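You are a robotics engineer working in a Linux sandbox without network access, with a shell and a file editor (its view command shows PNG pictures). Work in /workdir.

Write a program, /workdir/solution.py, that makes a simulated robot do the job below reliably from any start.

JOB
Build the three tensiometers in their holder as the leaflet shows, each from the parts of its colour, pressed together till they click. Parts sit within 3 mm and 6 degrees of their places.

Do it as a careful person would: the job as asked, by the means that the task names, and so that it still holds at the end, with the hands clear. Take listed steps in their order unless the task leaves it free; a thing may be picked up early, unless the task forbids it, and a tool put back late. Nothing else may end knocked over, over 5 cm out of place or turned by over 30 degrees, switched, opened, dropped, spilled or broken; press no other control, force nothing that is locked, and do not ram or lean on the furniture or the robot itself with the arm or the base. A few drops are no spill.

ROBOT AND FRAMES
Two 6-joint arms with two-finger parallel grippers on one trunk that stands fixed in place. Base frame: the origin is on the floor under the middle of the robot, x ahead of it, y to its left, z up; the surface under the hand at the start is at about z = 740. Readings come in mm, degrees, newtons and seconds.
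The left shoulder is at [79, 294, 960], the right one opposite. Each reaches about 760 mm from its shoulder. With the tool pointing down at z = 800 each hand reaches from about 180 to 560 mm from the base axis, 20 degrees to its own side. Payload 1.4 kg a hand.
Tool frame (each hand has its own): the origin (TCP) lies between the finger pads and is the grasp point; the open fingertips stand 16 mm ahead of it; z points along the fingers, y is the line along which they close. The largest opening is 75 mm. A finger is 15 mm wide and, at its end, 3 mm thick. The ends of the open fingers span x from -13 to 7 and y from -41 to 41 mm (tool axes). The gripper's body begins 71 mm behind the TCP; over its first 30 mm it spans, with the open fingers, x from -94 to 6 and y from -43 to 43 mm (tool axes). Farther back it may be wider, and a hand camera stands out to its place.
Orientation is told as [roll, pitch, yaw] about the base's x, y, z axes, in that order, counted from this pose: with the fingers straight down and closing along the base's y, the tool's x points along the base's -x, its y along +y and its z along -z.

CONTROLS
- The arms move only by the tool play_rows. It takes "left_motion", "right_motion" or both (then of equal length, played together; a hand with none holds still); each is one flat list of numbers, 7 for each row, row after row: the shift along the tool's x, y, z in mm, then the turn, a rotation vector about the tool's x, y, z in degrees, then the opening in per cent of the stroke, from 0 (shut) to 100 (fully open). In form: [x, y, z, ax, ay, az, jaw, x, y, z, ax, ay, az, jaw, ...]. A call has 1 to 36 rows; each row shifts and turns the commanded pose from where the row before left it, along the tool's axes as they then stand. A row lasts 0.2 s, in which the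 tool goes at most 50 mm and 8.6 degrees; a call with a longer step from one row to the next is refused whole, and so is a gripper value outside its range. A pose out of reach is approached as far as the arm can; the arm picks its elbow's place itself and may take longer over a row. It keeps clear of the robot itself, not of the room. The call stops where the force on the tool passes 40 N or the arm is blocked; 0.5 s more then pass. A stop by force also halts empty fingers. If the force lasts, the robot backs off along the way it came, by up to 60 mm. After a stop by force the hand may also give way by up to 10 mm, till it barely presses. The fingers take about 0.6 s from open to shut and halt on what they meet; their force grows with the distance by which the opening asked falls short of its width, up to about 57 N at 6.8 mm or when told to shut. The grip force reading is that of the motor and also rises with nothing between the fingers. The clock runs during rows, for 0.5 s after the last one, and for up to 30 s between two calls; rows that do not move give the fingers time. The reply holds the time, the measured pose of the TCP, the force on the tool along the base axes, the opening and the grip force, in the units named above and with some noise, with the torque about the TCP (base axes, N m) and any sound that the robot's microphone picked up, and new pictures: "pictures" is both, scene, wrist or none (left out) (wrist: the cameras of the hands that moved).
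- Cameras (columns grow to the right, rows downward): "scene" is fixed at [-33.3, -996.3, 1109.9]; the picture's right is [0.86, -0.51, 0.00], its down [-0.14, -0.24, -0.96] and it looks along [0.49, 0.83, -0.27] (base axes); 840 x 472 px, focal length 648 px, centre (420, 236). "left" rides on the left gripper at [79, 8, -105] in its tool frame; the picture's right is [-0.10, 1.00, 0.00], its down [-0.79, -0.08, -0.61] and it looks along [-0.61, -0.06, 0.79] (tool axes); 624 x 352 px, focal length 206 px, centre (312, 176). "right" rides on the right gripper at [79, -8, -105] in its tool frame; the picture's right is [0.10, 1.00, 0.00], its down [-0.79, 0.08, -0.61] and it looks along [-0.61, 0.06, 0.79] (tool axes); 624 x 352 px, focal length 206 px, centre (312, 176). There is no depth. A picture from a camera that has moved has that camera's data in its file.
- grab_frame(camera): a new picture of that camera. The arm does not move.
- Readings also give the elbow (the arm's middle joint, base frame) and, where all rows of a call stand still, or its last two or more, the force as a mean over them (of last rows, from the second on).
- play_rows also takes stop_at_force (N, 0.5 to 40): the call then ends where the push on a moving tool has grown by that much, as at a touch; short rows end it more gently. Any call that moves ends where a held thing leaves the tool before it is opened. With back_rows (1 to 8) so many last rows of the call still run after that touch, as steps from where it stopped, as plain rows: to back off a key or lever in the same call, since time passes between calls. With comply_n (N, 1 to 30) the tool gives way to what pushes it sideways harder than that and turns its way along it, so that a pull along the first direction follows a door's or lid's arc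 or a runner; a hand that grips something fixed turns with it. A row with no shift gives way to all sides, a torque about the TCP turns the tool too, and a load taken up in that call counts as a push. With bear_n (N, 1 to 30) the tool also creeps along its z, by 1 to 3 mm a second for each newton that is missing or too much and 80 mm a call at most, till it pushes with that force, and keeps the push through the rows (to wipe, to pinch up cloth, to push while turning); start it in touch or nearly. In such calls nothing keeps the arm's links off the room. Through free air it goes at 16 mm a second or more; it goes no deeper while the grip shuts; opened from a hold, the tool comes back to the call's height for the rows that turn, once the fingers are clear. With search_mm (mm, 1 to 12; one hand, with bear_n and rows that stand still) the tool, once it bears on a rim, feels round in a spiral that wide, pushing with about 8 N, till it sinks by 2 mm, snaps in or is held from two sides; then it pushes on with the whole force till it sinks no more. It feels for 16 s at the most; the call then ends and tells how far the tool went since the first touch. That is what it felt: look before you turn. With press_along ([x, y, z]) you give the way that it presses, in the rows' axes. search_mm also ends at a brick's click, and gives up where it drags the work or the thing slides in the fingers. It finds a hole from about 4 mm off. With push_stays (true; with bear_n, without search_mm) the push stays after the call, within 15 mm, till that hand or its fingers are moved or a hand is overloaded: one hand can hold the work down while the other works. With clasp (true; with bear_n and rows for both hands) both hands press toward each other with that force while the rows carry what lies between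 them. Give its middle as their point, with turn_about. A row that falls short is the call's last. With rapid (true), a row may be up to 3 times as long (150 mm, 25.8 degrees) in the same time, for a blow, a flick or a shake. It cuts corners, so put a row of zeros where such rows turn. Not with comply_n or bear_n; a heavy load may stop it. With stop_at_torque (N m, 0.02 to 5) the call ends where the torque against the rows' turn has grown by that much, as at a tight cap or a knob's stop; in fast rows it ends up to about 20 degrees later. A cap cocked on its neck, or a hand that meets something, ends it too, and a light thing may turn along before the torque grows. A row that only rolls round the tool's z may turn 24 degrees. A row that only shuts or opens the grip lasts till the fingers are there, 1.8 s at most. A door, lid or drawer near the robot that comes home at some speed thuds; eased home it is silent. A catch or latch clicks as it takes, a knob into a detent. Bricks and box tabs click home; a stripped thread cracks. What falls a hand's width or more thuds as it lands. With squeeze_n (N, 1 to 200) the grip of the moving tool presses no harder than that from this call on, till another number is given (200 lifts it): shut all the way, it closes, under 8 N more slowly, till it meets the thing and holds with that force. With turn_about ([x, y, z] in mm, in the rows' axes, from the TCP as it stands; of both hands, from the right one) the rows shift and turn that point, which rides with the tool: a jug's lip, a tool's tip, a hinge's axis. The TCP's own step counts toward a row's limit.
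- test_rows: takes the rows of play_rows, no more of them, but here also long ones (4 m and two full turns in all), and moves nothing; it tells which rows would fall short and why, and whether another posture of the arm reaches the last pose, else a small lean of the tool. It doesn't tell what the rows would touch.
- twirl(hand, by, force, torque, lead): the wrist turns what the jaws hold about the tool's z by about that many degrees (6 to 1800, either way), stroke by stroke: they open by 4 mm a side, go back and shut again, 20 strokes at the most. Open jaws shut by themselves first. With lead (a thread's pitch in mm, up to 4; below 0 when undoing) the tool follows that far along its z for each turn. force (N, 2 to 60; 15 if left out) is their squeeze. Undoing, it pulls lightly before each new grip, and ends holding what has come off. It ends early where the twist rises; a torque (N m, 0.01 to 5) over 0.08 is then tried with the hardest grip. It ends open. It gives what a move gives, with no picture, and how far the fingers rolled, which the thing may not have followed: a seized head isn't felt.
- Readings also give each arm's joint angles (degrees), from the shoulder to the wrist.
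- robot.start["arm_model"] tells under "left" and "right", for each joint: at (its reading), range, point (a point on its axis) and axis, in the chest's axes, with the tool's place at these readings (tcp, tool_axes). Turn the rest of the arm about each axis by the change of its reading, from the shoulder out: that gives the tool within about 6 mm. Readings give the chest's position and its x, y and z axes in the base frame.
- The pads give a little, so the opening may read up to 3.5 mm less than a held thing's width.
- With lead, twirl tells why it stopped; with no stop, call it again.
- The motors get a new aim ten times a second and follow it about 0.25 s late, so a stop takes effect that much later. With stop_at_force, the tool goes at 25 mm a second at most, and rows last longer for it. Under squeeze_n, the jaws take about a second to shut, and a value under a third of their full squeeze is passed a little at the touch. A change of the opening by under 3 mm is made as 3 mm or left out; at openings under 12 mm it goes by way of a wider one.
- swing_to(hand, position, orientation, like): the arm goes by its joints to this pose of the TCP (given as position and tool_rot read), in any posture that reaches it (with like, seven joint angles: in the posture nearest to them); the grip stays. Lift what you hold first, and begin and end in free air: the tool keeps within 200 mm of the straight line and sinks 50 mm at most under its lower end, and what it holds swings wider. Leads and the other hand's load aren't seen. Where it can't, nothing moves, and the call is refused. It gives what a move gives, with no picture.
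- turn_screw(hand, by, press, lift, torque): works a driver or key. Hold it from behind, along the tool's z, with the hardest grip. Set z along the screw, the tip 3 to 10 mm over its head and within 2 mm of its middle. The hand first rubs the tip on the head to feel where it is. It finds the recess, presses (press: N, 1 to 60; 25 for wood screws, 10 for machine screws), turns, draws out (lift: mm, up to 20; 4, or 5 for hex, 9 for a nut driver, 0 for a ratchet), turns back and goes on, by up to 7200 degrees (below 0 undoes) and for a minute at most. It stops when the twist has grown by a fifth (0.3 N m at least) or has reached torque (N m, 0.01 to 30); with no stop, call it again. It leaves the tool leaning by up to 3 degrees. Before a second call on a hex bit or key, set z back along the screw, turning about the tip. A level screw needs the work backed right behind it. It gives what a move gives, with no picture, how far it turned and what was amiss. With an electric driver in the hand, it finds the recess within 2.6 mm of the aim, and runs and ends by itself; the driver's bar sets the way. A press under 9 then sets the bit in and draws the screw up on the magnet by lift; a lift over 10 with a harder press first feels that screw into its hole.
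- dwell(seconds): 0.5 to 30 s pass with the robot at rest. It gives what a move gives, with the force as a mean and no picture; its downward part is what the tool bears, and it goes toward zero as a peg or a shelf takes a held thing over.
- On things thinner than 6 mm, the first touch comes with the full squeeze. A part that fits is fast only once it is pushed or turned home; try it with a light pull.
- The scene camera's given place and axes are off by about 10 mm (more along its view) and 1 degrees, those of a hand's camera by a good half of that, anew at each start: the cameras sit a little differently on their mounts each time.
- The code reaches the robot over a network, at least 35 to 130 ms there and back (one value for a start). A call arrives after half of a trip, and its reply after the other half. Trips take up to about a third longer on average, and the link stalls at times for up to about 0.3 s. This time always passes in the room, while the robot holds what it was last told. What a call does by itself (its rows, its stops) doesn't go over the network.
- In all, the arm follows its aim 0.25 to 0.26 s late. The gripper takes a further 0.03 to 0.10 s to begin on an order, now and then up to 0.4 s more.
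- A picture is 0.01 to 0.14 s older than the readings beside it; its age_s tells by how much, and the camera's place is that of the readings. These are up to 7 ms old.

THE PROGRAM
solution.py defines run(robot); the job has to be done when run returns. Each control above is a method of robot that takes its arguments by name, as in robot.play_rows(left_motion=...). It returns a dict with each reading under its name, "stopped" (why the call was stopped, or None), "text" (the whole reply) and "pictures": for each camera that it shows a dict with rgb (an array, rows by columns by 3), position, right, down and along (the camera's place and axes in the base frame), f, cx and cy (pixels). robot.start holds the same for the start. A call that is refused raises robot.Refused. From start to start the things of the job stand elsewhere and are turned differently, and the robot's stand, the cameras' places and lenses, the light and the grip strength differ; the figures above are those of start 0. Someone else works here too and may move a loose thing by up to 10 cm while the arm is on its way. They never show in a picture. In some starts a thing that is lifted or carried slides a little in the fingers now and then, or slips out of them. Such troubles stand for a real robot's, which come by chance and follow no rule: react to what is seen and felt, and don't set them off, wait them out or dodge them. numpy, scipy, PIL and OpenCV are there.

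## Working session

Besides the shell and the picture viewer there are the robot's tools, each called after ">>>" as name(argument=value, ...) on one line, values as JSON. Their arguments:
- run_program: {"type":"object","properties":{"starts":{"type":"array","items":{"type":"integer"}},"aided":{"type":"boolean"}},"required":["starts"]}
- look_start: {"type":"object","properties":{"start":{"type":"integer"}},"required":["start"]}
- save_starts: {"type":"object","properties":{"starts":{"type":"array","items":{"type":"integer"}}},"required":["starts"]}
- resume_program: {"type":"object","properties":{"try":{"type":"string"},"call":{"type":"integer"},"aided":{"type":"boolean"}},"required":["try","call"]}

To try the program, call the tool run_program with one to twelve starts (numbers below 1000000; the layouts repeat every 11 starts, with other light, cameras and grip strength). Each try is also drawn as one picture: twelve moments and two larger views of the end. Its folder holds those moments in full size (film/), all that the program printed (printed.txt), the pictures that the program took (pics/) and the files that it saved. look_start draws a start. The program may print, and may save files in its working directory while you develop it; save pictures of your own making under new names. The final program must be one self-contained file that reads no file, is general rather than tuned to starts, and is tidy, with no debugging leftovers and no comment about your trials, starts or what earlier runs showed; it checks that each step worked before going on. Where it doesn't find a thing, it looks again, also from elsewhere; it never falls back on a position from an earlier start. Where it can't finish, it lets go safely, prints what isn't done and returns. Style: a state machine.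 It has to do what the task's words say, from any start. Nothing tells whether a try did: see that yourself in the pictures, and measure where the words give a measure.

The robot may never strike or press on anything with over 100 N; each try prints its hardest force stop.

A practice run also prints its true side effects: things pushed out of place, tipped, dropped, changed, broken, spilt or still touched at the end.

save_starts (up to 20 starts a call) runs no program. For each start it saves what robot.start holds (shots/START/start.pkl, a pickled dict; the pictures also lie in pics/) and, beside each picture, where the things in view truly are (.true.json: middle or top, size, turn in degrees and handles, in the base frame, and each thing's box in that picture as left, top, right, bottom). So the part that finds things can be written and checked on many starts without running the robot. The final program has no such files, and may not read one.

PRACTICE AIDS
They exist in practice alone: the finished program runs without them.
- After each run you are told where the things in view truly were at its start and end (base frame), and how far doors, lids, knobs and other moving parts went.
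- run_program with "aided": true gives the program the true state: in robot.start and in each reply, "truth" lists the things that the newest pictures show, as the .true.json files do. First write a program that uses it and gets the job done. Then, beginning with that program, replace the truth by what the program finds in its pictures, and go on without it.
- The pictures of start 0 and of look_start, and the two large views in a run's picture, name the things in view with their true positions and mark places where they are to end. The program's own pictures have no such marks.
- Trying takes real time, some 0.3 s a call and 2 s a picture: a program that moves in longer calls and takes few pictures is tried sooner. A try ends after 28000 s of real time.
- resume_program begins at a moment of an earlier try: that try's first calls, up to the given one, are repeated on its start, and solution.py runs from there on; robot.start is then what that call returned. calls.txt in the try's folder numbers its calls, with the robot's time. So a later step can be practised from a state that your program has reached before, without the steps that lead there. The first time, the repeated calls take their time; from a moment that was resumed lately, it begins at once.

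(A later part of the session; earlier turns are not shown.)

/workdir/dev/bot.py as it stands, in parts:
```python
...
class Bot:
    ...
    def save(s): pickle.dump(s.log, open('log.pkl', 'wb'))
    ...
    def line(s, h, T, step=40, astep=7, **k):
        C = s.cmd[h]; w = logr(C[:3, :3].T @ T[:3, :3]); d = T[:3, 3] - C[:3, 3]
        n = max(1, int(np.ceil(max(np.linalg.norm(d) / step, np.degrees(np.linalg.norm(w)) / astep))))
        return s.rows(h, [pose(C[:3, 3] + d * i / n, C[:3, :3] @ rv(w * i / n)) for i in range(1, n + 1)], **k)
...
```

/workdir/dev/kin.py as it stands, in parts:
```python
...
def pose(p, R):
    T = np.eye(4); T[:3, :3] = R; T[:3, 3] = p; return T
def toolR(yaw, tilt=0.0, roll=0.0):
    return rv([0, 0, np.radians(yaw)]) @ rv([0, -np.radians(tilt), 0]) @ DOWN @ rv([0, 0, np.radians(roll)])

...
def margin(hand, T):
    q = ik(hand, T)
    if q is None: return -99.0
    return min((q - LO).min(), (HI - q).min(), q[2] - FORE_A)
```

>>> run_program(starts=[3])

```text
start 3: the program ran to its end; ended at 71 s after 89 calls; force stops 0; side effects: none; picture: runs/004_start3/film.png
truly, at the start (base frame, mm): ceramic cup middle [345.0, 353.0, 778.0], turned 119.0 degrees; drip collar middle [324.0, 111.0, 746.0], turned -93.0 degrees; ceramic cup middle [484.0, 236.0, 790.0], turned 36.0 degrees; drip collar middle [364.0, -73.0, 746.0], turned -48.0 degrees; ceramic cup middle [473.0, -153.0, 790.0], turned -166.0 degrees; drip collar middle [410.0, -274.0, 746.0], turned 68.0 degrees; shaft middle [423.0, -23.0, 751.0], turned 155.0 degrees; sight tube middle [314.0, -366.0, 753.0], turned -142.0 degrees; vacuum gauge middle [352.0, -170.0, 757.0], turned 142.0 degrees; shaft middle [536.0, 251.0, 807.0], turned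 -87.0 degrees; sight tube middle [302.0, -442.0, 753.0], turned -150.0 degrees; vacuum gauge middle [572.0, -344.0, 757.0], turned -161.0 degrees; shaft middle [531.0, 333.0, 827.0], turned -87.0 degrees; sight tube middle [593.0, -193.0, 753.0], turned 101.0 degrees; vacuum gauge middle [437.0, -406.0, 769.0], turned 143.0 degrees; cup rack middle [491.0, 249.0, 757.0], turned -87.0 degrees
truly, at the end (base frame, mm): ceramic cup middle [345.0, 353.0, 778.0], turned 119.0 degrees; drip collar middle [324.0, 111.0, 746.0], turned -93.0 degrees; ceramic cup middle [484.0, 236.0, 790.0], turned 36.0 degrees; drip collar middle [364.0, -73.0, 746.0], turned -48.0 degrees; ceramic cup middle [473.0, -153.0, 790.0], turned -166.0 degrees; drip collar middle [410.0, -274.0, 746.0], turned 68.0 degrees; shaft middle [423.0, -23.0, 751.0], turned 155.0 degrees; sight tube middle [314.0, -366.0, 753.0], turned -142.0 degrees; vacuum gauge middle [352.0, -170.0, 757.0], turned 142.0 degrees; shaft middle [536.0, 251.0, 807.0], turned -87.0 degrees; vacuum gauge middle [572.0, -344.0, 757.0], turned -161.0 degrees; shaft middle [531.0, 333.0, 827.0], turned -87.0 degrees; sight tube middle [593.0, -193.0, 753.0], turned 101.0 degrees; vacuum gauge middle [437.0, -406.0, 769.0], turned 143.0 degrees; peg board middle [482.0, -445.0, 750.0], turned -86.0 degrees; cup rack middle [491.0, 249.0, 757.0], turned -87.0 degrees
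5   0.1   0.    0.09 -0.09  0.07] dq [-0.02 -0.16  0.24 -0.18  0.12 -0.01] F [1.7, 0.4, 1.1] w 75.0 dt0.4
ax1 -1 t59.7 [ 499.3 -243.9  949.3] err [-0.7   0.1  -0.7   0.07  0.01 -0.03] dq [ 0.01 -0.1   0.28 -0.18  0.02  0.08] F [1.9, 1.9, 1.8] w 75.0 dt0.4
ax1 -1 t60.5 [ 499.4 -246.2  949.5] err [-0.6  -0.2  -0.5   0.07  0.01 -0.03] dq [-0.04 -0.1   0.23 -0.13  0.06  0.04] F [3.6, 0.9, 1.0] w 75.0 dt0.7
ax1 -1 t61.2 [ 499.6 -248.7  949.4] err [-0.4 -0.7 -0.6 -0.   0.  -0.1] dq [-0.08 -0.06  0.22 -0.15 -0.01  0.01] F [2.5, 1.3, 0.7] w 75.0 dt0.4
ax1 -1 t62.0 [ 499.5 -249.8  950. ] err [-0.5   0.2   0.    0.02 -0.1  -0.1 ] dq [ 0.06 -0.16  0.25 -0.19 -0.11  0.12] F [1.5, 0.9, -0.4] w 75.0 dt0.4
ax2 1 t62.8 [ 499.7 -250.2  951.2] err [-0.3  -0.2  -0.8   0.02 -0.1  -0.2 ] dq [ 0.02 -0.08  0.35 -0.37 -0.15  0.16] F [-3.5, 1.9, -2.8] w 75.0 dt0.4
ax2 1 t63.5 [ 500.  -250.8  953.5] err [ 0.   -0.8  -0.5   0.02 -0.1  -0.2 ] dq [-0.08 -0.05  0.24 -0.29 -0.08  0.09] F [-0.8, 0.9, -2.3] w 75.0 dt0.4
ax2 1 t64.4 [ 500.3 -250.2  955.7] err [ 0.3  -0.2  -0.3   0.03 -0.2  -0.1 ] dq [-0.02 -0.05  0.24 -0.4  -0.05  0.07] F [0.3, 1.2, -1.8] w 75.0 dt0.5
ax2 1 t65.2 [ 499.9 -250.6  957.8] err [-0.1  -0.6  -0.2   0.03 -0.2  -0.1 ] dq [-0.08 -0.15  0.33 -0.39 -0.01  0.03] F [0.0, 0.1, -0.5] w 75.0 dt0.4
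ax2 1 t65.9 [ 500.5 -250.3  959.8] err [ 0.5  -0.3  -0.2   0.03 -0.2  -0.1 ] dq [-0.04 -0.02  0.18 -0.37 -0.03  0.05] F [-1.0, 0.7, -0.6] w 75.0 dt0.7
ax2 1 t66.7 [ 500.  -250.1  961.7] err [ 0.   -0.1  -0.3   0.03 -0.2  -0.1 ] dq [ 0.   -0.11  0.32 -0.41 -0.06  0.08] F [-3.5, 1.1, -2.5] w 75.0 dt0.4
ax2 -1 t67.4 [ 500.1 -250.7  961.5] err [ 0.1  -0.7   1.5   0.03 -0.2  -0.1 ] dq [-0.1  -0.2  -0.01  0.01  0.01  0.01] F [0.1, 0.6, 0.7] w 75.0 dt0.4
ax2 -1 t68.2 [ 499.7 -250.5  959.1] err [-0.3  -0.5   1.1   0.02 -0.1  -0.1 ] dq [-0.05 -0.2   0.03  0.07 -0.03  0.04] F [0.0, 0.1, 1.2] w 75.0 dt0.4
ax2 -1 t68.9 [ 499.3 -250.3  956.9] err [-0.7  -0.3   0.9   0.02 -0.1   0.  ] dq [-0.04 -0.26  0.15  0.01  0.03 -0.02] F [0.8, 0.4, 2.2] w 75.0 dt0.4
ax2 -1 t69.7 [ 499.2 -250.4  954.7] err [-0.8  -0.4   0.7   0.02 -0.1  -0.1 ] dq [-0.03 -0.28  0.22 -0.04 -0.04  0.05] F [0.7, 0.5, 0.8] w 75.0 dt0.4
ax2 -1 t70.4 [ 499.6 -250.6  952.9] err [-0.4  -0.6   0.9   0.02 -0.1  -0.1 ] dq [-0.07 -0.21  0.09  0.02 -0.02  0.03] F [-0.5, 1.0, 1.5] w 75.0 dt0.4
ax2 -1 t71.2 [ 499.3 -250.2  951.4] err [-0.7 -0.2  1.4 -0.   0.   0. ] dq [-0.02 -0.23 -0.06  0.29  0.01 -0.01] F [0.7, 0.5, 1.0] w 75.0 dt0.6
```

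```bash
cd /workdir; cat $(ls -d runs/* | tail -1)/printed.txt | cut -c1-190
```

```text
go t2.0 [ 420.5 -299.8  930.7] err [ 0.5  0.2  0.7 -0.  -0.   0.1] dq [ 0.04  0.11 -0.33  0.22 -0.   -0.06] F [-5.5, -0.3, -0.6] w 75.0 dt1.0
still t3.1 [ 420.8 -299.9  931.1] err [ 0.8  0.1  1.1 -0.  -0.   0.1] dq [ 0.03  0.17 -0.52  0.34 -0.   -0.07] F [-2.7, -0.3, -0.9] w 75.0 dt0.6
still t4.3 [ 420.8 -299.9  931.1] err [ 0.8  0.1  1.1 -0.  -0.   0.1] dq [ 0.03  0.17 -0.52  0.34 -0.   -0.07] F [-2.8, -0.4, -0.5] w 75.0 dt0.6
still t5.4 [ 420.8 -299.9  931.1] err [ 0.8  0.1  1.1 -0.  -0.   0.1] dq [ 0.03  0.17 -0.52  0.34 -0.   -0.07] F [-2.5, 0.4, -0.5] w 75.0 dt0.6
ax0 1 t6.2 [ 422.  -299.7  930.5] err [ 0.5  0.3  0.5 -0.  -0.   0.1] dq [ 0.05  0.11 -0.29  0.17 -0.   -0.05] F [-3.6, -0.2, -1.3] w 75.0 dt0.7
ax0 1 t6.9 [ 423.4 -299.4  930.9] err [ 0.4  0.6  0.9  0.  -0.1  0.2] dq [ 0.11 -0.02 -0.19  0.11  0.   -0.09] F [-3.9, -0.5, -0.4] w 75.0 dt0.4
ax0 1 t7.7 [ 424.8 -299.3  930. ] err [ 0.3  0.7  0.  -0.  -0.   0.2] dq [ 0.12  0.07 -0.11  0.04 -0.   -0.08] F [-3.5, -0.4, -0.9] w 75.0 dt0.4
ax0 1 t8.4 [ 426.1 -299.4  930.1] err [ 0.1  0.6  0.1 -0.  -0.   0.2] dq [ 0.11  0.02 -0.06  0.04 -0.   -0.09] F [-4.0, -0.2, -1.0] w 75.0 dt0.4
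ax0 1 t9.2 [ 427.8 -300.1  930.5] err [ 0.3 -0.1  0.5  0.  -0.1  0.1] dq [-0.   -0.04 -0.07  0.01  0.   -0.1 ] F [-4.1, -0.1, -1.8] w 75.0 dt0.4
ax0 1 t9.9 [ 429.2 -300.   930.7] err [ 0.2  0.   0.7  0.  -0.1  0.1] dq [ 0.01 -0.06 -0.08  0.04  0.   -0.09] F [-4.3, 0.0, -0.8] w 75.0 dt0.4
ax0 1 t10.7 [ 430.2 -299.7  930.9] err [-0.3  0.3  0.9 -0.  -0.   0.1] dq [ 0.05 -0.09 -0.07  0.16 -0.   -0.05] F [-3.8, -0.5, -1.3] w 75.0 dt0.4
ax0 1 t11.4 [ 431.3 -299.3  930.7] err [-0.7  0.7  0.7 -0.  -0.   0.1] dq [ 0.11 -0.18  0.13  0.05 -0.    0.01] F [-3.8, 0.7, -0.4] w 75.0 dt0.6
ax0 -1 t12.2 [ 431.1 -300.3  930.7] err [ 0.6 -0.3  0.7 -0.   0.1 -0. ] dq [-0.04  0.25 -0.53  0.38 -0.   -0.04] F [2.2, -0.5, 0.3] w 75.0 dt0.4
ax0 -1 t12.9 [ 429.1 -299.9  929.8] err [ 0.1  0.1 -0.2 -0.   0.3  0.1] dq [ 0.02  0.34 -0.44  0.39 -0.   -0.08] F [4.0, 0.5, 1.3] w 75.0 dt0.4
ax0 -1 t13.7 [ 427.2 -299.7  930. ] err [-0.3  0.3  0.  -0.   0.3  0.1] dq [ 0.05  0.24 -0.32  0.38 -0.   -0.05] F [3.7, 0.7, 0.5] w 75.0 dt0.4
ax0 -1 t14.4 [ 426.  -299.6  929.8] err [ 0.   0.4 -0.2 -0.   0.3  0.1] dq [ 0.07  0.32 -0.39  0.38 -0.   -0.03] F [4.5, 0.6, 0.1] w 75.0 dt0.4
ax0 -1 t15.2 [ 424.3 -299.4  929.9] err [-0.2  0.6 -0.1 -0.   0.3  0.1] dq [ 0.09  0.26 -0.33  0.37 -0.   -0.01] F [4.0, 0.3, 0.5] w 75.0 dt0.4
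ax0 -1 t15.9 [ 422.8 -299.6  929.7] err [-0.2  0.4 -0.3 -0.   0.3  0.1] dq [ 0.07  0.27 -0.29  0.32 -0.   -0.03] F [6.1, 0.5, 1.1] w 75.0 dt0.4
ax0 -1 t16.7 [ 421.6 -299.5  930.2] err [ 0.1  0.5  0.2 -0.   0.3  0.1] dq [ 0.08  0.33 -0.5   0.47 -0.   -0.02] F [4.0, 0.3, 0.6] w 75.0 dt0.6
ax0 -1 t17.4 [ 419.8 -299.3  929.8] err [-0.2  0.7 -0.2 -0.   0.3  0.1] dq [ 0.11  0.26 -0.3   0.34  0.    0.01] F [5.4, 0.2, 0.9] w 75.0 dt0.4
ax1 1 t18.2 [ 419.1 -298.6  929.4] err [-0.9 -0.1 -0.6 -0.   0.3  0.1] dq [-0.    0.1   0.04  0.16  0.   -0.1 ] F [3.4, -0.2, 0.2] w 75.0 dt0.4
ax1 1 t18.9 [ 419.6 -296.9  930. ] err [-0.4  0.1  0.  -0.   0.2  0.1] dq [ 0.03  0.11 -0.13  0.22  0.   -0.07] F [-0.8, -0.8, -0.9] w 75.0 dt0.4
ax1 1 t19.7 [ 418.9 -295.4  929.7] err [-1.1  0.1 -0.3 -0.   0.3  0.1] dq [ 0.03  0.05  0.05  0.2   0.   -0.07] F [0.8, -0.2, -0.8] w 75.0 dt0.4
ax1 1 t20.4 [ 419.9 -294.   930.5] err [-0.1  0.   0.5 -0.   0.  -0. ] dq [ 0.   -0.03 -0.06  0.1  -0.    0.  ] F [2.9, -1.7, 1.5] w 75.0 dt0.4
ax1 1 t21.2 [ 419.8 -292.5  930.6] err [-0.2  0.   0.6 -0.   0.1  0.1] dq [ 0.01  0.04 -0.19  0.24  0.   -0.09] F [0.7, -0.4, 0.1] w 75.0 dt0.4
ax1 1 t21.9 [ 419.9 -291.3  930.6] err [-0.1 -0.3  0.6  0.1  0.1  0.1] dq [-0.07  0.06 -0.22  0.25  0.1  -0.17] F [0.5, -0.5, -0.2] w 75.0 dt0.6
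ax1 1 t22.7 [ 419.6 -289.7  930.6] err [-0.4 -0.2  0.6  0.1  0.1  0.1] dq [-0.06 -0.01 -0.11  0.21  0.1  -0.16] F [-0.3, -0.5, 0.2] w 75.0 dt0.4
ax1 1 t23.4 [ 420.  -288.1  930.3] err [ 0.  -0.1  0.3  0.1  0.1  0.1] dq [-0.05  0.09 -0.19  0.2   0.1  -0.15] F [0.5, -0.7, -1.2] w 75.0 dt0.4
ax1 -1 t24.3 [ 419.9 -289.3  930.4] err [-0.1  0.2  0.4  0.1  0.1 -0.1] dq [-0.02  0.07 -0.18  0.21  0.1   0.08] F [-0.6, 0.7, 0.6] w 75.0 dt0.4
ax1 -1 t25.1 [ 419.9 -290.6  930.4] err [-0.1  0.4  0.4  0.1  0.1 -0.1] dq [ 0.    0.07 -0.18  0.21  0.1   0.1 ] F [-0.9, -0.2, -0.8] w 75.0 dt0.4
ax1 -1 t25.8 [ 420.  -291.7  930.6] err [ 0.   0.8  0.6  0.   0.1 -0.1] dq [ 0.1   0.1  -0.27  0.27  0.    0.2 ] F [-1.1, 0.7, -0.3] w 75.0 dt0.4
ax1 -1 t26.6 [ 420.  -293.1  930.6] err [ 0.   0.9  0.6  0.   0.1 -0.1] dq [ 0.12  0.1  -0.26  0.27  0.    0.22] F [0.7, 1.3, 0.6] w 75.0 dt0.4
ax1 -1 t27.3 [ 420.  -295.   930.7] err [ 0.   0.5  0.7  0.   0.1 -0.2] dq [ 0.05  0.09 -0.28  0.29  0.    0.25] F [0.7, 1.0, 0.4] w 75.0 dt0.6
ax1 -1 t28.1 [ 420.3 -296.1  930.6] err [ 0.3  0.9  0.6  0.   0.1 -0.2] dq [ 0.1   0.17 -0.37  0.31  0.    0.3 ] F [-1.3, -0.7, -1.7] w 75.0 dt0.4
ax1 -1 t28.9 [ 420.2 -298.1  930.6] err [ 0.2  0.4  0.6  0.   0.1 -0.2] dq [ 0.03  0.14 -0.33  0.29  0.    0.23] F [0.0, 0.8, 1.2] w 75.0 dt0.4
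ax1 -1 t29.6 [ 420.1 -299.5  930.5] err [ 0.1  0.5  0.5  0.   0.1 -0.1] dq [ 0.06  0.12 -0.28  0.26  0.    0.16] F [-2.6, 0.1, -0.7] w 75.0 dt0.4
ax2 1 t30.4 [ 420.3 -299.2  931.3] err [ 0.3  0.8 -0.2  0.   0.1 -0.1] dq [ 0.1   0.18 -0.21  0.13  0.    0.2 ] F [-1.6, 0.2, -0.5] w 75.0 dt0.4
ax2 1 t31.1 [ 420.7 -299.3  932.6] err [ 0.7  0.7 -0.4 -0.   0.  -0.1] dq [ 0.09  0.18 -0.18  0.   -0.    0.19] F [-2.1, -0.2, -0.8] w 75.0 dt0.4
ax2 1 t31.9 [ 420.7 -299.6  934.7] err [ 0.7  0.4  0.2 -0.   0.  -0.1] dq [ 0.05  0.17 -0.3   0.13 -0.    0.15] F [-2.4, 1.7, -1.8] w 75.0 dt0.4
ax2 1 t32.6 [ 420.1 -299.6  935.8] err [ 0.1  0.4 -0.2 -0.   0.1 -0. ] dq [ 0.06  0.13 -0.14  0.11  0.    0.06] F [-4.7, -0.2, -3.2] w 75.0 dt0.7
ax2 1 t33.3 [ 420.5 -299.5  937.6] err [ 0.5  0.5  0.1 -0.   0.1 -0. ] dq [ 0.07  0.23 -0.35  0.22  0.    0.07] F [-0.6, 0.0, -1.2] w 75.0 dt0.5
ax2 1 t34.1 [ 420.  -300.1  937.9] err [ 0.  -0.1 -1.1 -0.   0.1 -0. ] dq [-0.01  0.11  0.09 -0.11 -0.   -0.01] F [3.3, 0.3, 0.1] w 75.0 dt0.4
ax2 1 t34.9 [ 420.  -299.7  940.5] err [ 0.   0.3  0.  -0.   0.1 -0. ] dq [ 0.04  0.1  -0.14  0.14  0.    0.04] F [-2.2, -0.2, -1.2] w 75.0 dt0.4
ax2 1 t35.6 [ 420.6 -299.4  942.2] err [ 0.6  0.6  0.2 -0.   0.  -0. ] dq [ 0.08  0.15 -0.27  0.12 -0.    0.08] F [-2.5, 0.2, -1.6] w 75.0 dt0.4
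ax2 -1 t36.4 [ 419.9 -299.3  940.8] err [-0.1  0.7  0.3 -0.   0.2 -0. ] dq [ 0.1   0.18 -0.31  0.33  0.    0.1 ] F [3.0, 0.5, 0.7] w 75.0 dt0.4
ax2 -1 t37.1 [ 419.5 -299.9  939.1] err [-0.5  0.1  0.1 -0.   0.2 -0. ] dq [ 0.01  0.08 -0.11  0.23  0.    0.01] F [2.4, 0.2, 0.8] w 75.0 dt0.4
ax2 -1 t37.9 [ 420.1 -299.7  938.6] err [ 0.1  0.3  1.1 -0.   0.1 -0. ] dq [ 0.04  0.12 -0.41  0.39  0.    0.04] F [-0.2, -0.3, -0.2] w 75.0 dt0.7
ax2 -1 t38.6 [ 419.8 -299.1  937. ] err [-0.2  0.9  1.  -0.   0.2 -0. ] dq [ 0.13  0.15 -0.42  0.47  0.    0.13] F [1.8, 0.1, 0.6] w 75.0 dt0.4
ax2 -1 t39.4 [ 419.4 -300.   935.5] err [-0.6  0.   1.  -0.   0.2 -0. ] dq [ 0.    0.05 -0.26  0.42 -0.    0.  ] F [2.2, 0.5, 0.6] w 75.0 dt0.4
ax2 -1 t40.1 [ 419.6 -299.5  933.7] err [-0.4  0.5  0.7 -0.   0.2 -0. ] dq [ 0.07  0.1  -0.27  0.38  0.    0.07] F [-1.9, -0.4, -1.8] w 75.0 dt0.4
ax2 -1 t40.9 [ 419.5 -300.1  932.5] err [-0.5 -0.1  1.   0.   0.2 -0.1] dq [-0.03  0.07 -0.3   0.43  0.    0.07] F [-0.9, 0.5, 0.5] w 75.0 dt0.4
ax2 -1 t41.6 [ 419.8 -299.5  931.1] err [-0.2  0.5  1.1 -0.   0.1 -0. ] dq [ 0.07  0.04 -0.29  0.35  0.    0.07] F [-3.0, -0.8, -0.2] w 75.0 dt0.4
go t44.0 [ 499.7 -250.3  949.9] err [-0.3  -0.3  -0.1  -0.02  0.1  -0.1 ] dq [-0.02 -0.01 -0.03  0.13 -0.06  0.05] F [2.4, 0.4, -0.7] w 75.0 dt1.1
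ax0 1 t44.7 [ 500.9 -251.   950.1] err [-1.1 -1.   0.1 -0.   0.  -0.2] dq [-0.09 -0.26  0.29 -0.03 -0.07  0.08] F [-4.0, -0.4, 0.1] w 75.0 dt0.6
ax0 1 t45.5 [ 503.  -251.   950.5] err [-1.   -1.    0.5   0.02 -0.1  -0.1 ] dq [-0.12 -0.32  0.32 -0.1   0.02 -0.01] F [-3.3, -0.1, -2.2] w 75.0 dt0.4
ax0 1 t46.2 [ 505.4 -250.5  949.9] err [-0.6  -0.5  -0.1   0.02 -0.1  -0.1 ] dq [-0.05 -0.19  0.31 -0.22 -0.03  0.04] F [-3.7, 0.4, -0.3] w 75.0 dt0.4
ax0 1 t47.0 [ 507.2 -250.4  950.3] err [-0.8  -0.4   0.3   0.03 -0.2   0.  ] dq [-0.06 -0.31  0.42 -0.3   0.05 -0.03] F [-6.1, -0.7, -2.9] w 75.0 dt0.4
ax0 1 t47.7 [ 509.7 -251.   950.9] err [-0.3  -1.    0.9   0.05 -0.3  -0.1 ] dq [-0.14 -0.31  0.34 -0.32  0.04 -0.01] F [-3.4, 0.6, -0.7] w 75.0 dt0.4
ax0 1 t48.5 [ 511.9 -250.2  951.6] err [-0.1  -0.2   1.6  -0.02 -0.31 -0.07] dq [ 0.01 -0.3   0.16 -0.17 -0.09  0.02] F [-4.3, 0.2, -1.6] w 75.0 dt0.4
ax0 -1 t49.2 [ 509.3 -250.1  949.2] err [-0.7 -0.1 -0.8 -0.   0.   0. ] dq [-0.01 -0.1   0.31 -0.21  0.   -0.  ] F [4.1, 0.2, 1.1] w 75.0 dt0.4
ax0 -1 t50.0 [ 507.3 -250.3  949.9] err [-0.7 -0.3 -0.1 -0.   0.   0. ] dq [-0.04 -0.15  0.2  -0.05  0.03 -0.03] F [6.7, 1.3, 0.6] w 75.0 dt0.6
ax0 -1 t50.7 [ 505.3 -249.9  950. ] err [-0.7  0.1  0.  -0.   0.   0.1] dq [ 0.   -0.14  0.17 -0.02  0.07 -0.07] F [2.5, 0.8, 1.3] w 75.0 dt0.4
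ax0 -1 t51.5 [ 503.4 -250.   949.7] err [-0.6  0.  -0.3 -0.   0.   0.1] dq [-0.01 -0.1   0.19 -0.08  0.08 -0.08] F [5.9, -0.3, 0.1] w 75.0 dt0.4
ax0 -1 t52.2 [ 501.4 -250.2  949.7] err [-0.6  -0.2  -0.3  -0.02  0.1   0.  ] dq [-0.02 -0.05  0.08  0.08  0.01 -0.02] F [5.8, 0.1, 1.3] w 75.0 dt0.4
ax0 -1 t53.0 [ 499.6 -250.5  949.7] err [-0.4  -0.5  -0.3  -0.02  0.1   0.  ] dq [-0.07 -0.02  0.03  0.09  0.04 -0.06] F [3.8, 0.3, 0.4] w 75.0 dt0.4
ax1 1 t53.7 [ 499.3 -248.6  950.1] err [-0.7  -0.6   0.1  -0.02  0.1   0.2 ] dq [-0.13 -0.1   0.03  0.18  0.23 -0.24] F [-0.1, -1.1, -0.8] w 75.0 dt0.4
ax1 1 t54.5 [ 499.2 -246.5  950.4] err [-0.8 -0.5  0.4 -0.  -0.   0.2] dq [-0.11 -0.2   0.13  0.07  0.22 -0.22] F [-2.9, -0.9, -0.8] w 75.0 dt0.4
ax1 1 t55.2 [ 498.8 -244.5  950.2] err [-1.2  -0.5   0.2   0.07  0.01  0.27] dq [-0.15 -0.26  0.26  0.02  0.35 -0.25] F [1.2, -0.1, 0.4] w 75.0 dt0.6
ax1 1 t56.0 [ 499.6 -242.   950.5] err [-0.4   0.    0.5   0.09 -0.09  0.27] dq [-0.09 -0.16  0.13 -0.05  0.31 -0.2 ] F [-5.4, -1.3, -0.8] w 75.0 dt0.4
ax1 1 t56.7 [ 499.2 -240.1  951. ] err [-0.8  -0.1   1.    0.09 -0.09  0.27] dq [-0.1  -0.28  0.15  0.04  0.31 -0.21] F [0.1, -0.4, 0.1] w 75.0 dt0.4
ax1 1 t57.5 [ 499.6 -238.4  950.9] err [-0.4  -0.4   0.9   0.02 -0.1   0.2 ] dq [-0.11 -0.2   0.08  0.03  0.22 -0.21] F [-5.4, -1.8, -1.5] w 75.0 dt0.4
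ax1 -1 t58.2 [ 499.4 -239.9  950.3] err [-0.6   0.1   0.3   0.09 -0.09  0.17] dq [-0.04 -0.19  0.21 -0.11  0.21 -0.1 ] F [0.1, 0.8, 0.2] w 75.0 dt0.4
ax1 -1 t59.0 [ 499.5 -241.9  950. ] err [-0.5   0.1   0.    0.09 -0.09  0.07] dq [-0.02 -0.16  0.24 -0.18  0.12 -0.01] F [1.7, 0.4, 1.1] w 75.0 dt0.4
ax1 -1 t59.7 [ 499.3 -243.9  949.3] err [-0.7   0.1  -0.7   0.07  0.01 -0.03] dq [ 0.01 -0.1   0.28 -0.18  0.02  0.08] F [1.9, 1.9, 1.8] w 75.0 dt0.4
ax1 -1 t60.5 [ 499.4 -246.2  949.5] err [-0.6  -0.2  -0.5   0.07  0.01 -0.03] dq [-0.04 -0.1   0.23 -0.13  0.06  0.04] F [3.6, 0.9, 1.0] w 75.0 dt0.7
ax1 -1 t61.2 [ 499.6 -248.7  949.4] err [-0.4 -0.7 -0.6 -0.   0.  -0.1] dq [-0.08 -0.06  0.22 -0.15 -0.01  0.01] F [2.5, 1.3, 0.7] w 75.0 dt0.4
ax1 -1 t62.0 [ 499.5 -249.8  950. ] err [-0.5   0.2   0.    0.02 -0.1  -0.1 ] dq [ 0.06 -0.16  0.25 -0.19 -0.11  0.12] F [1.5, 0.9, -0.4] w 75.0 dt0.4
ax2 1 t62.8 [ 499.7 -250.2  951.2] err [-0.3  -0.2  -0.8   0.02 -0.1  -0.2 ] dq [ 0.02 -0.08  0.35 -0.37 -0.15  0.16] F [-3.5, 1.9, -2.8] w 75.0 dt0.4
ax2 1 t63.5 [ 500.  -250.8  953.5] err [ 0.   -0.8  -0.5   0.02 -0.1  -0.2 ] dq [-0.08 -0.05  0.24 -0.29 -0.08  0.09] F [-0.8, 0.9, -2.3] w 75.0 dt0.4
ax2 1 t64.4 [ 500.3 -250.2  955.7] err [ 0.3  -0.2  -0.3   0.03 -0.2  -0.1 ] dq [-0.02 -0.05  0.24 -0.4  -0.05  0.07] F [0.3, 1.2, -1.8] w 75.0 dt0.5
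ax2 1 t65.2 [ 499.9 -250.6  957.8] err [-0.1  -0.6  -0.2   0.03 -0.2  -0.1 ] dq [-0.08 -0.15  0.33 -0.39 -0.01  0.03] F [0.0, 0.1, -0.5] w 75.0 dt0.4
ax2 1 t65.9 [ 500.5 -250.3  959.8] err [ 0.5  -0.3  -0.2   0.03 -0.2  -0.1 ] dq [-0.04 -0.02  0.18 -0.37 -0.03  0.05] F [-1.0, 0.7, -0.6] w 75.0 dt0.7
ax2 1 t66.7 [ 500.  -250.1  961.7] err [ 0.   -0.1  -0.3   0.03 -0.2  -0.1 ] dq [ 0.   -0.11  0.32 -0.41 -0.06  0.08] F [-3.5, 1.1, -2.5] w 75.0 dt0.4
ax2 -1 t67.4 [ 500.1 -250.7  961.5] err [ 0.1  -0.7   1.5   0.03 -0.2  -0.1 ] dq [-0.1  -0.2  -0.01  0.01  0.01  0.01] F [0.1, 0.6, 0.7] w 75.0 dt0.4
ax2 -1 t68.2 [ 499.7 -250.5  959.1] err [-0.3  -0.5   1.1   0.02 -0.1  -0.1 ] dq [-0.05 -0.2   0.03  0.07 -0.03  0.04] F [0.0, 0.1, 1.2] w 75.0 dt0.4
ax2 -1 t68.9 [ 499.3 -250.3  956.9] err [-0.7  -0.3   0.9   0.02 -0.1   0.  ] dq [-0.04 -0.26  0.15  0.01  0.03 -0.02] F [0.8, 0.4, 2.2] w 75.0 dt0.4
ax2 -1 t69.7 [ 499.2 -250.4  954.7] err [-0.8  -0.4   0.7   0.02 -0.1  -0.1 ] dq [-0.03 -0.28  0.22 -0.04 -0.04  0.05] F [0.7, 0.5, 0.8] w 75.0 dt0.4
ax2 -1 t70.4 [ 499.6 -250.6  952.9] err [-0.4  -0.6   0.9   0.02 -0.1  -0.1 ] dq [-0.07 -0.21  0.09  0.02 -0.02  0.03] F [-0.5, 1.0, 1.5] w 75.0 dt0.4
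ax2 -1 t71.2 [ 499.3 -250.2  951.4] err [-0.7 -0.2  1.4 -0.   0.   0. ] dq [-0.02 -0.23 -0.06  0.29  0.01 -0.01] F [0.7, 0.5, 1.0] w 75.0 dt0.6
```

```bash
cd /workdir && cat > solution.py <<'E'
import sys; sys.path.insert(0,'/workdir/dev')
from bot import *
def run(robot):
    b=Bot(robot)
    def go(h,p,yaw,tilt,roll=0):
        T=pose(p,toolR(yaw,tilt,roll))
        if margin(h,T)<2: print('skip',p,yaw,tilt); return
        b.line(h,T,still=2,pictures='wrist')
    h='right'
    for a in [([400,-300,930],0,0),([400,-300,930],40,0),([400,-300,930],-40,0),([400,-300,930],-40,0,-50),([420,-150,930],20,0),([420,-150,930],20,-20),([420,-150,930],70,0),([420,-150,930],110,0),
              ([480,-100,900],25,10),([520,-80,870],25,20),([520,-80,870],25,45),([500,-80,870],0,45),([500,-80,870],50,45),([520,-80,950],25,70),([520,-80,1000],25,85),([600,-100,960],15,60),([640,-160,960],10,50),([640,-160,1020],10,55),([620,-60,1020],10,55),
              ([450,-200,930],10,0),([352,-170,830],10,0),([352,-170,800],10,0),([352,-170,820],10,30),([352,-170,850],10,0),([410,-274,800],0,0),([410,-274,780],0,0),([314,-366,830],-20,0),([314,-366,795],-20,0),([302,-442,795],-50,0),([302,-442,795],30,0),
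              ([400,-400,900],0,0),([560,-344,860],0,30),([560,-344,900],0,60),([450,-450,950],0,0),([450,-450,950],60,0),([350,-450,970],0,0)]:
        go(h,*a)
    h='left'
    for a in [([400,250,960],0,0),([400,250,960],-40,0),([400,200,960],30,0),([400,100,930],-30,0),([423,-23,880],-40,0),([423,-23,800],-40,0),([423,-23,800],-110,0),([423,-23,880],-40,10),([480,0,870],-40,45),([500,-50,900],-40,70),([480,0,950],-40,45),
              ([400,220,950],-10,20),([450,240,900],-10,45),([470,250,900],-10,70),([470,290,950],0,60),([380,300,950],0,0),([345,353,870],10,0),([345,353,850],10,30),([330,240,970],0,0)]:
        go(h,*a)
    b.save()
E
```

```text
(no output)
```

>>> run_program(starts=[3], aided=true)

```text
start 3: the program ran to its end; ended at 107 s after 51 calls; force stops 0; side effects: none; picture: runs/005_start3/film.png
truly, at the start (base frame, mm): ceramic cup middle [345.0, 353.0, 778.0], turned 119.0 degrees; drip collar middle [324.0, 111.0, 746.0], turned -93.0 degrees; ceramic cup middle [484.0, 236.0, 790.0], turned 36.0 degrees; drip collar middle [364.0, -73.0, 746.0], turned -48.0 degrees; ceramic cup middle [473.0, -153.0, 790.0], turned -166.0 degrees; drip collar middle [410.0, -274.0, 746.0], turned 68.0 degrees; shaft middle [423.0, -23.0, 751.0], turned 155.0 degrees; sight tube middle [314.0, -366.0, 753.0], turned -142.0 degrees; vacuum gauge middle [352.0, -170.0, 757.0], turned 142.0 degrees; shaft middle [536.0, 251.0, 807.0], turned -87.0 degrees; sight tube middle [302.0, -442.0, 753.0], turned -150.0 degrees; vacuum gauge middle [572.0, -344.0, 757.0], turned -161.0 degrees; shaft middle [531.0, 333.0, 827.0], turned -87.0 degrees; sight tube middle [593.0, -193.0, 753.0], turned 101.0 degrees; vacuum gauge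 middle [437.0, -406.0, 769.0], turned 143.0 degrees; cup rack middle [491.0, 249.0, 757.0], turned -87.0 degrees
truly, at the end (base frame, mm): ceramic cup middle [345.0, 353.0, 778.0], turned 119.0 degrees; drip collar middle [324.0, 111.0, 746.0], turned -93.0 degrees; ceramic cup middle [484.0, 236.0, 790.0], turned 36.0 degrees; drip collar middle [364.0, -73.0, 746.0], turned -48.0 degrees; ceramic cup middle [473.0, -153.0, 790.0], turned -166.0 degrees; drip collar middle [410.0, -274.0, 746.0], turned 68.0 degrees; shaft middle [423.0, -23.0, 751.0], turned 155.0 degrees; sight tube middle [314.0, -366.0, 753.0], turned -142.0 degrees; vacuum gauge middle [352.0, -170.0, 757.0], turned 142.0 degrees; shaft middle [536.0, 251.0, 807.0], turned -87.0 degrees; sight tube middle [302.0, -442.0, 753.0], turned -150.0 degrees; vacuum gauge middle [572.0, -344.0, 757.0], turned -161.0 degrees; shaft middle [531.0, 333.0, 827.0], turned -87.0 degrees; sight tube middle [593.0, -193.0, 753.0], turned 101.0 degrees; vacuum gauge middle [437.0, -406.0, 769.0], turned 143.0 degrees; peg board middle [482.0, -445.0, 750.0], turned -86.0 degrees
skip [420, -150, 930] 20 -20
skip [450, -450, 950] 0 0
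skip [423, -23, 880] -40 0
skip [423, -23, 800] -40 0
```

```bash
cd /workdir; cat > dev/sheet.py <<'E'
import sys,pickle,numpy as np,cv2
def sheet(ims,out,cols=3,scale=1.0,labels=None):
    ims=[cv2.resize(i,None,fx=scale,fy=scale,interpolation=cv2.INTER_CUBIC if scale>1 else cv2.INTER_AREA) if scale!=1 else i.copy() for i in ims]
    H=max(i.shape[0] for i in ims);W=max(i.shape[1] for i in ims)
    S=np.zeros((H*((len(ims)+cols-1)//cols),W*cols,3),np.uint8)
    for n,i in enumerate(ims):
        i=np.ascontiguousarray(i)
        if labels is not None: cv2.putText(i,str(labels[n]),(4,16),0,0.55,(255,255,0),2)
        S[n//cols*H:n//cols*H+i.shape[0],n%cols*W:n%cols*W+i.shape[1]]=i
    cv2.imwrite(out,S[...,::-1])
def pics(run):
    L=pickle.load(open(f'/workdir/runs/{run}/log.pkl','rb'));out=[]
    for n,(name,k,r,c) in enumerate(L):
        for cam,p in r.get('pictures',{}).items(): out.append((n,cam,p,r))
    return out
E
cd dev; python3 -c "
from sheet import *
P=pics('005_start3');print(len(P))
idx=[11,12,13,14,17,18,19,20,21,24,25,28]
sheet([P[i][2]['rgb'][::-1,::-1] for i in idx],'../v/a.png',3,1,[(i,P[i][1]) for i in idx])
"
```

```text
54
```

View /workdir/v/a.png

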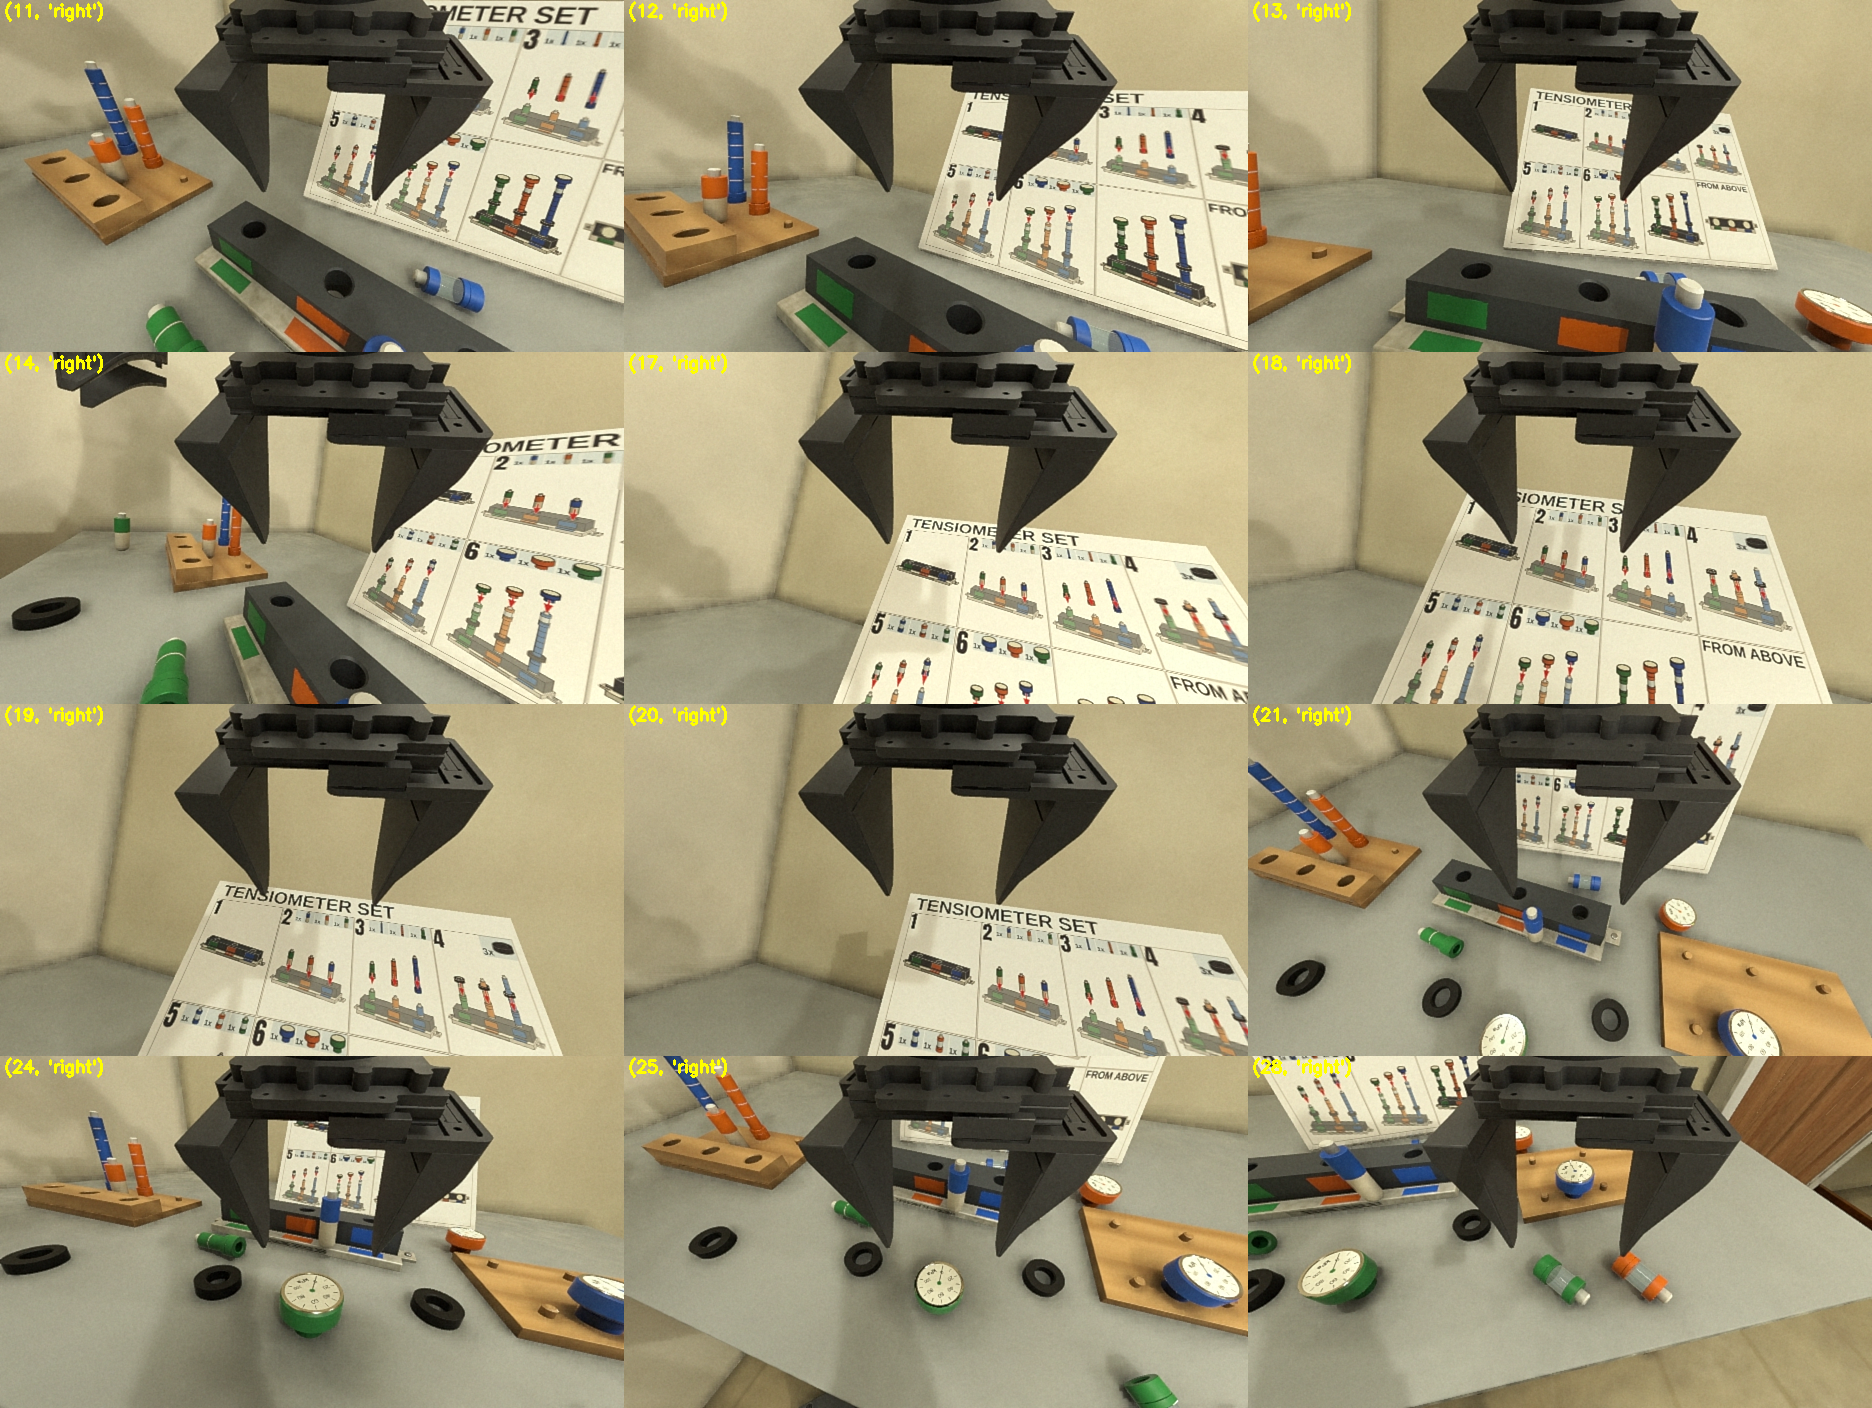

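```bash
cd /workdir/dev; python3 -c "
from sheet import *
P=pics('005_start3')
R=lambda i:P[i][2]['rgb'][::-1,::-1]
sheet([R(11)[130:290,440:624],R(12)[170:330,440:624],R(18)[190:350,360:544],R(13)[150:310,360:544],R(23)[130:290,220:404],R(29)[130:290,220:404],R(27)[130:290,220:404],R(30)[130:290,220:404]],'../v/a.png',4,2.6)
sheet([R(i) for i in (42,43,44,45,47,48,49,51,52)],'../v/b.png',3,1,(42,43,44,45,47,48,49,51,52))
"; cat ../runs/005_start3/pics/010_right.json; ls ../runs/005_start3/pics | head -20
```

```text
{"position": [395.9, -147.4, 990.9], "right": [-0.5124, 0.8586, -0.0167], "down": [0.5731, 0.3563, 0.738], "along": [0.6395, 0.3686, -0.6746], "f": 205.6, "cx": 312.0, "cy": 176.0, "age_s": 0.033}000_left.json
000_left.png
000_right.json
000_right.png
000_scene.json
000_scene.png
001_right.json
001_right.png
002_right.json
002_right.png
003_right.json
003_right.png
005_right.json
005_right.png
006_right.json
006_right.png
007_right.json
007_right.png
009_right.json
009_right.png
```

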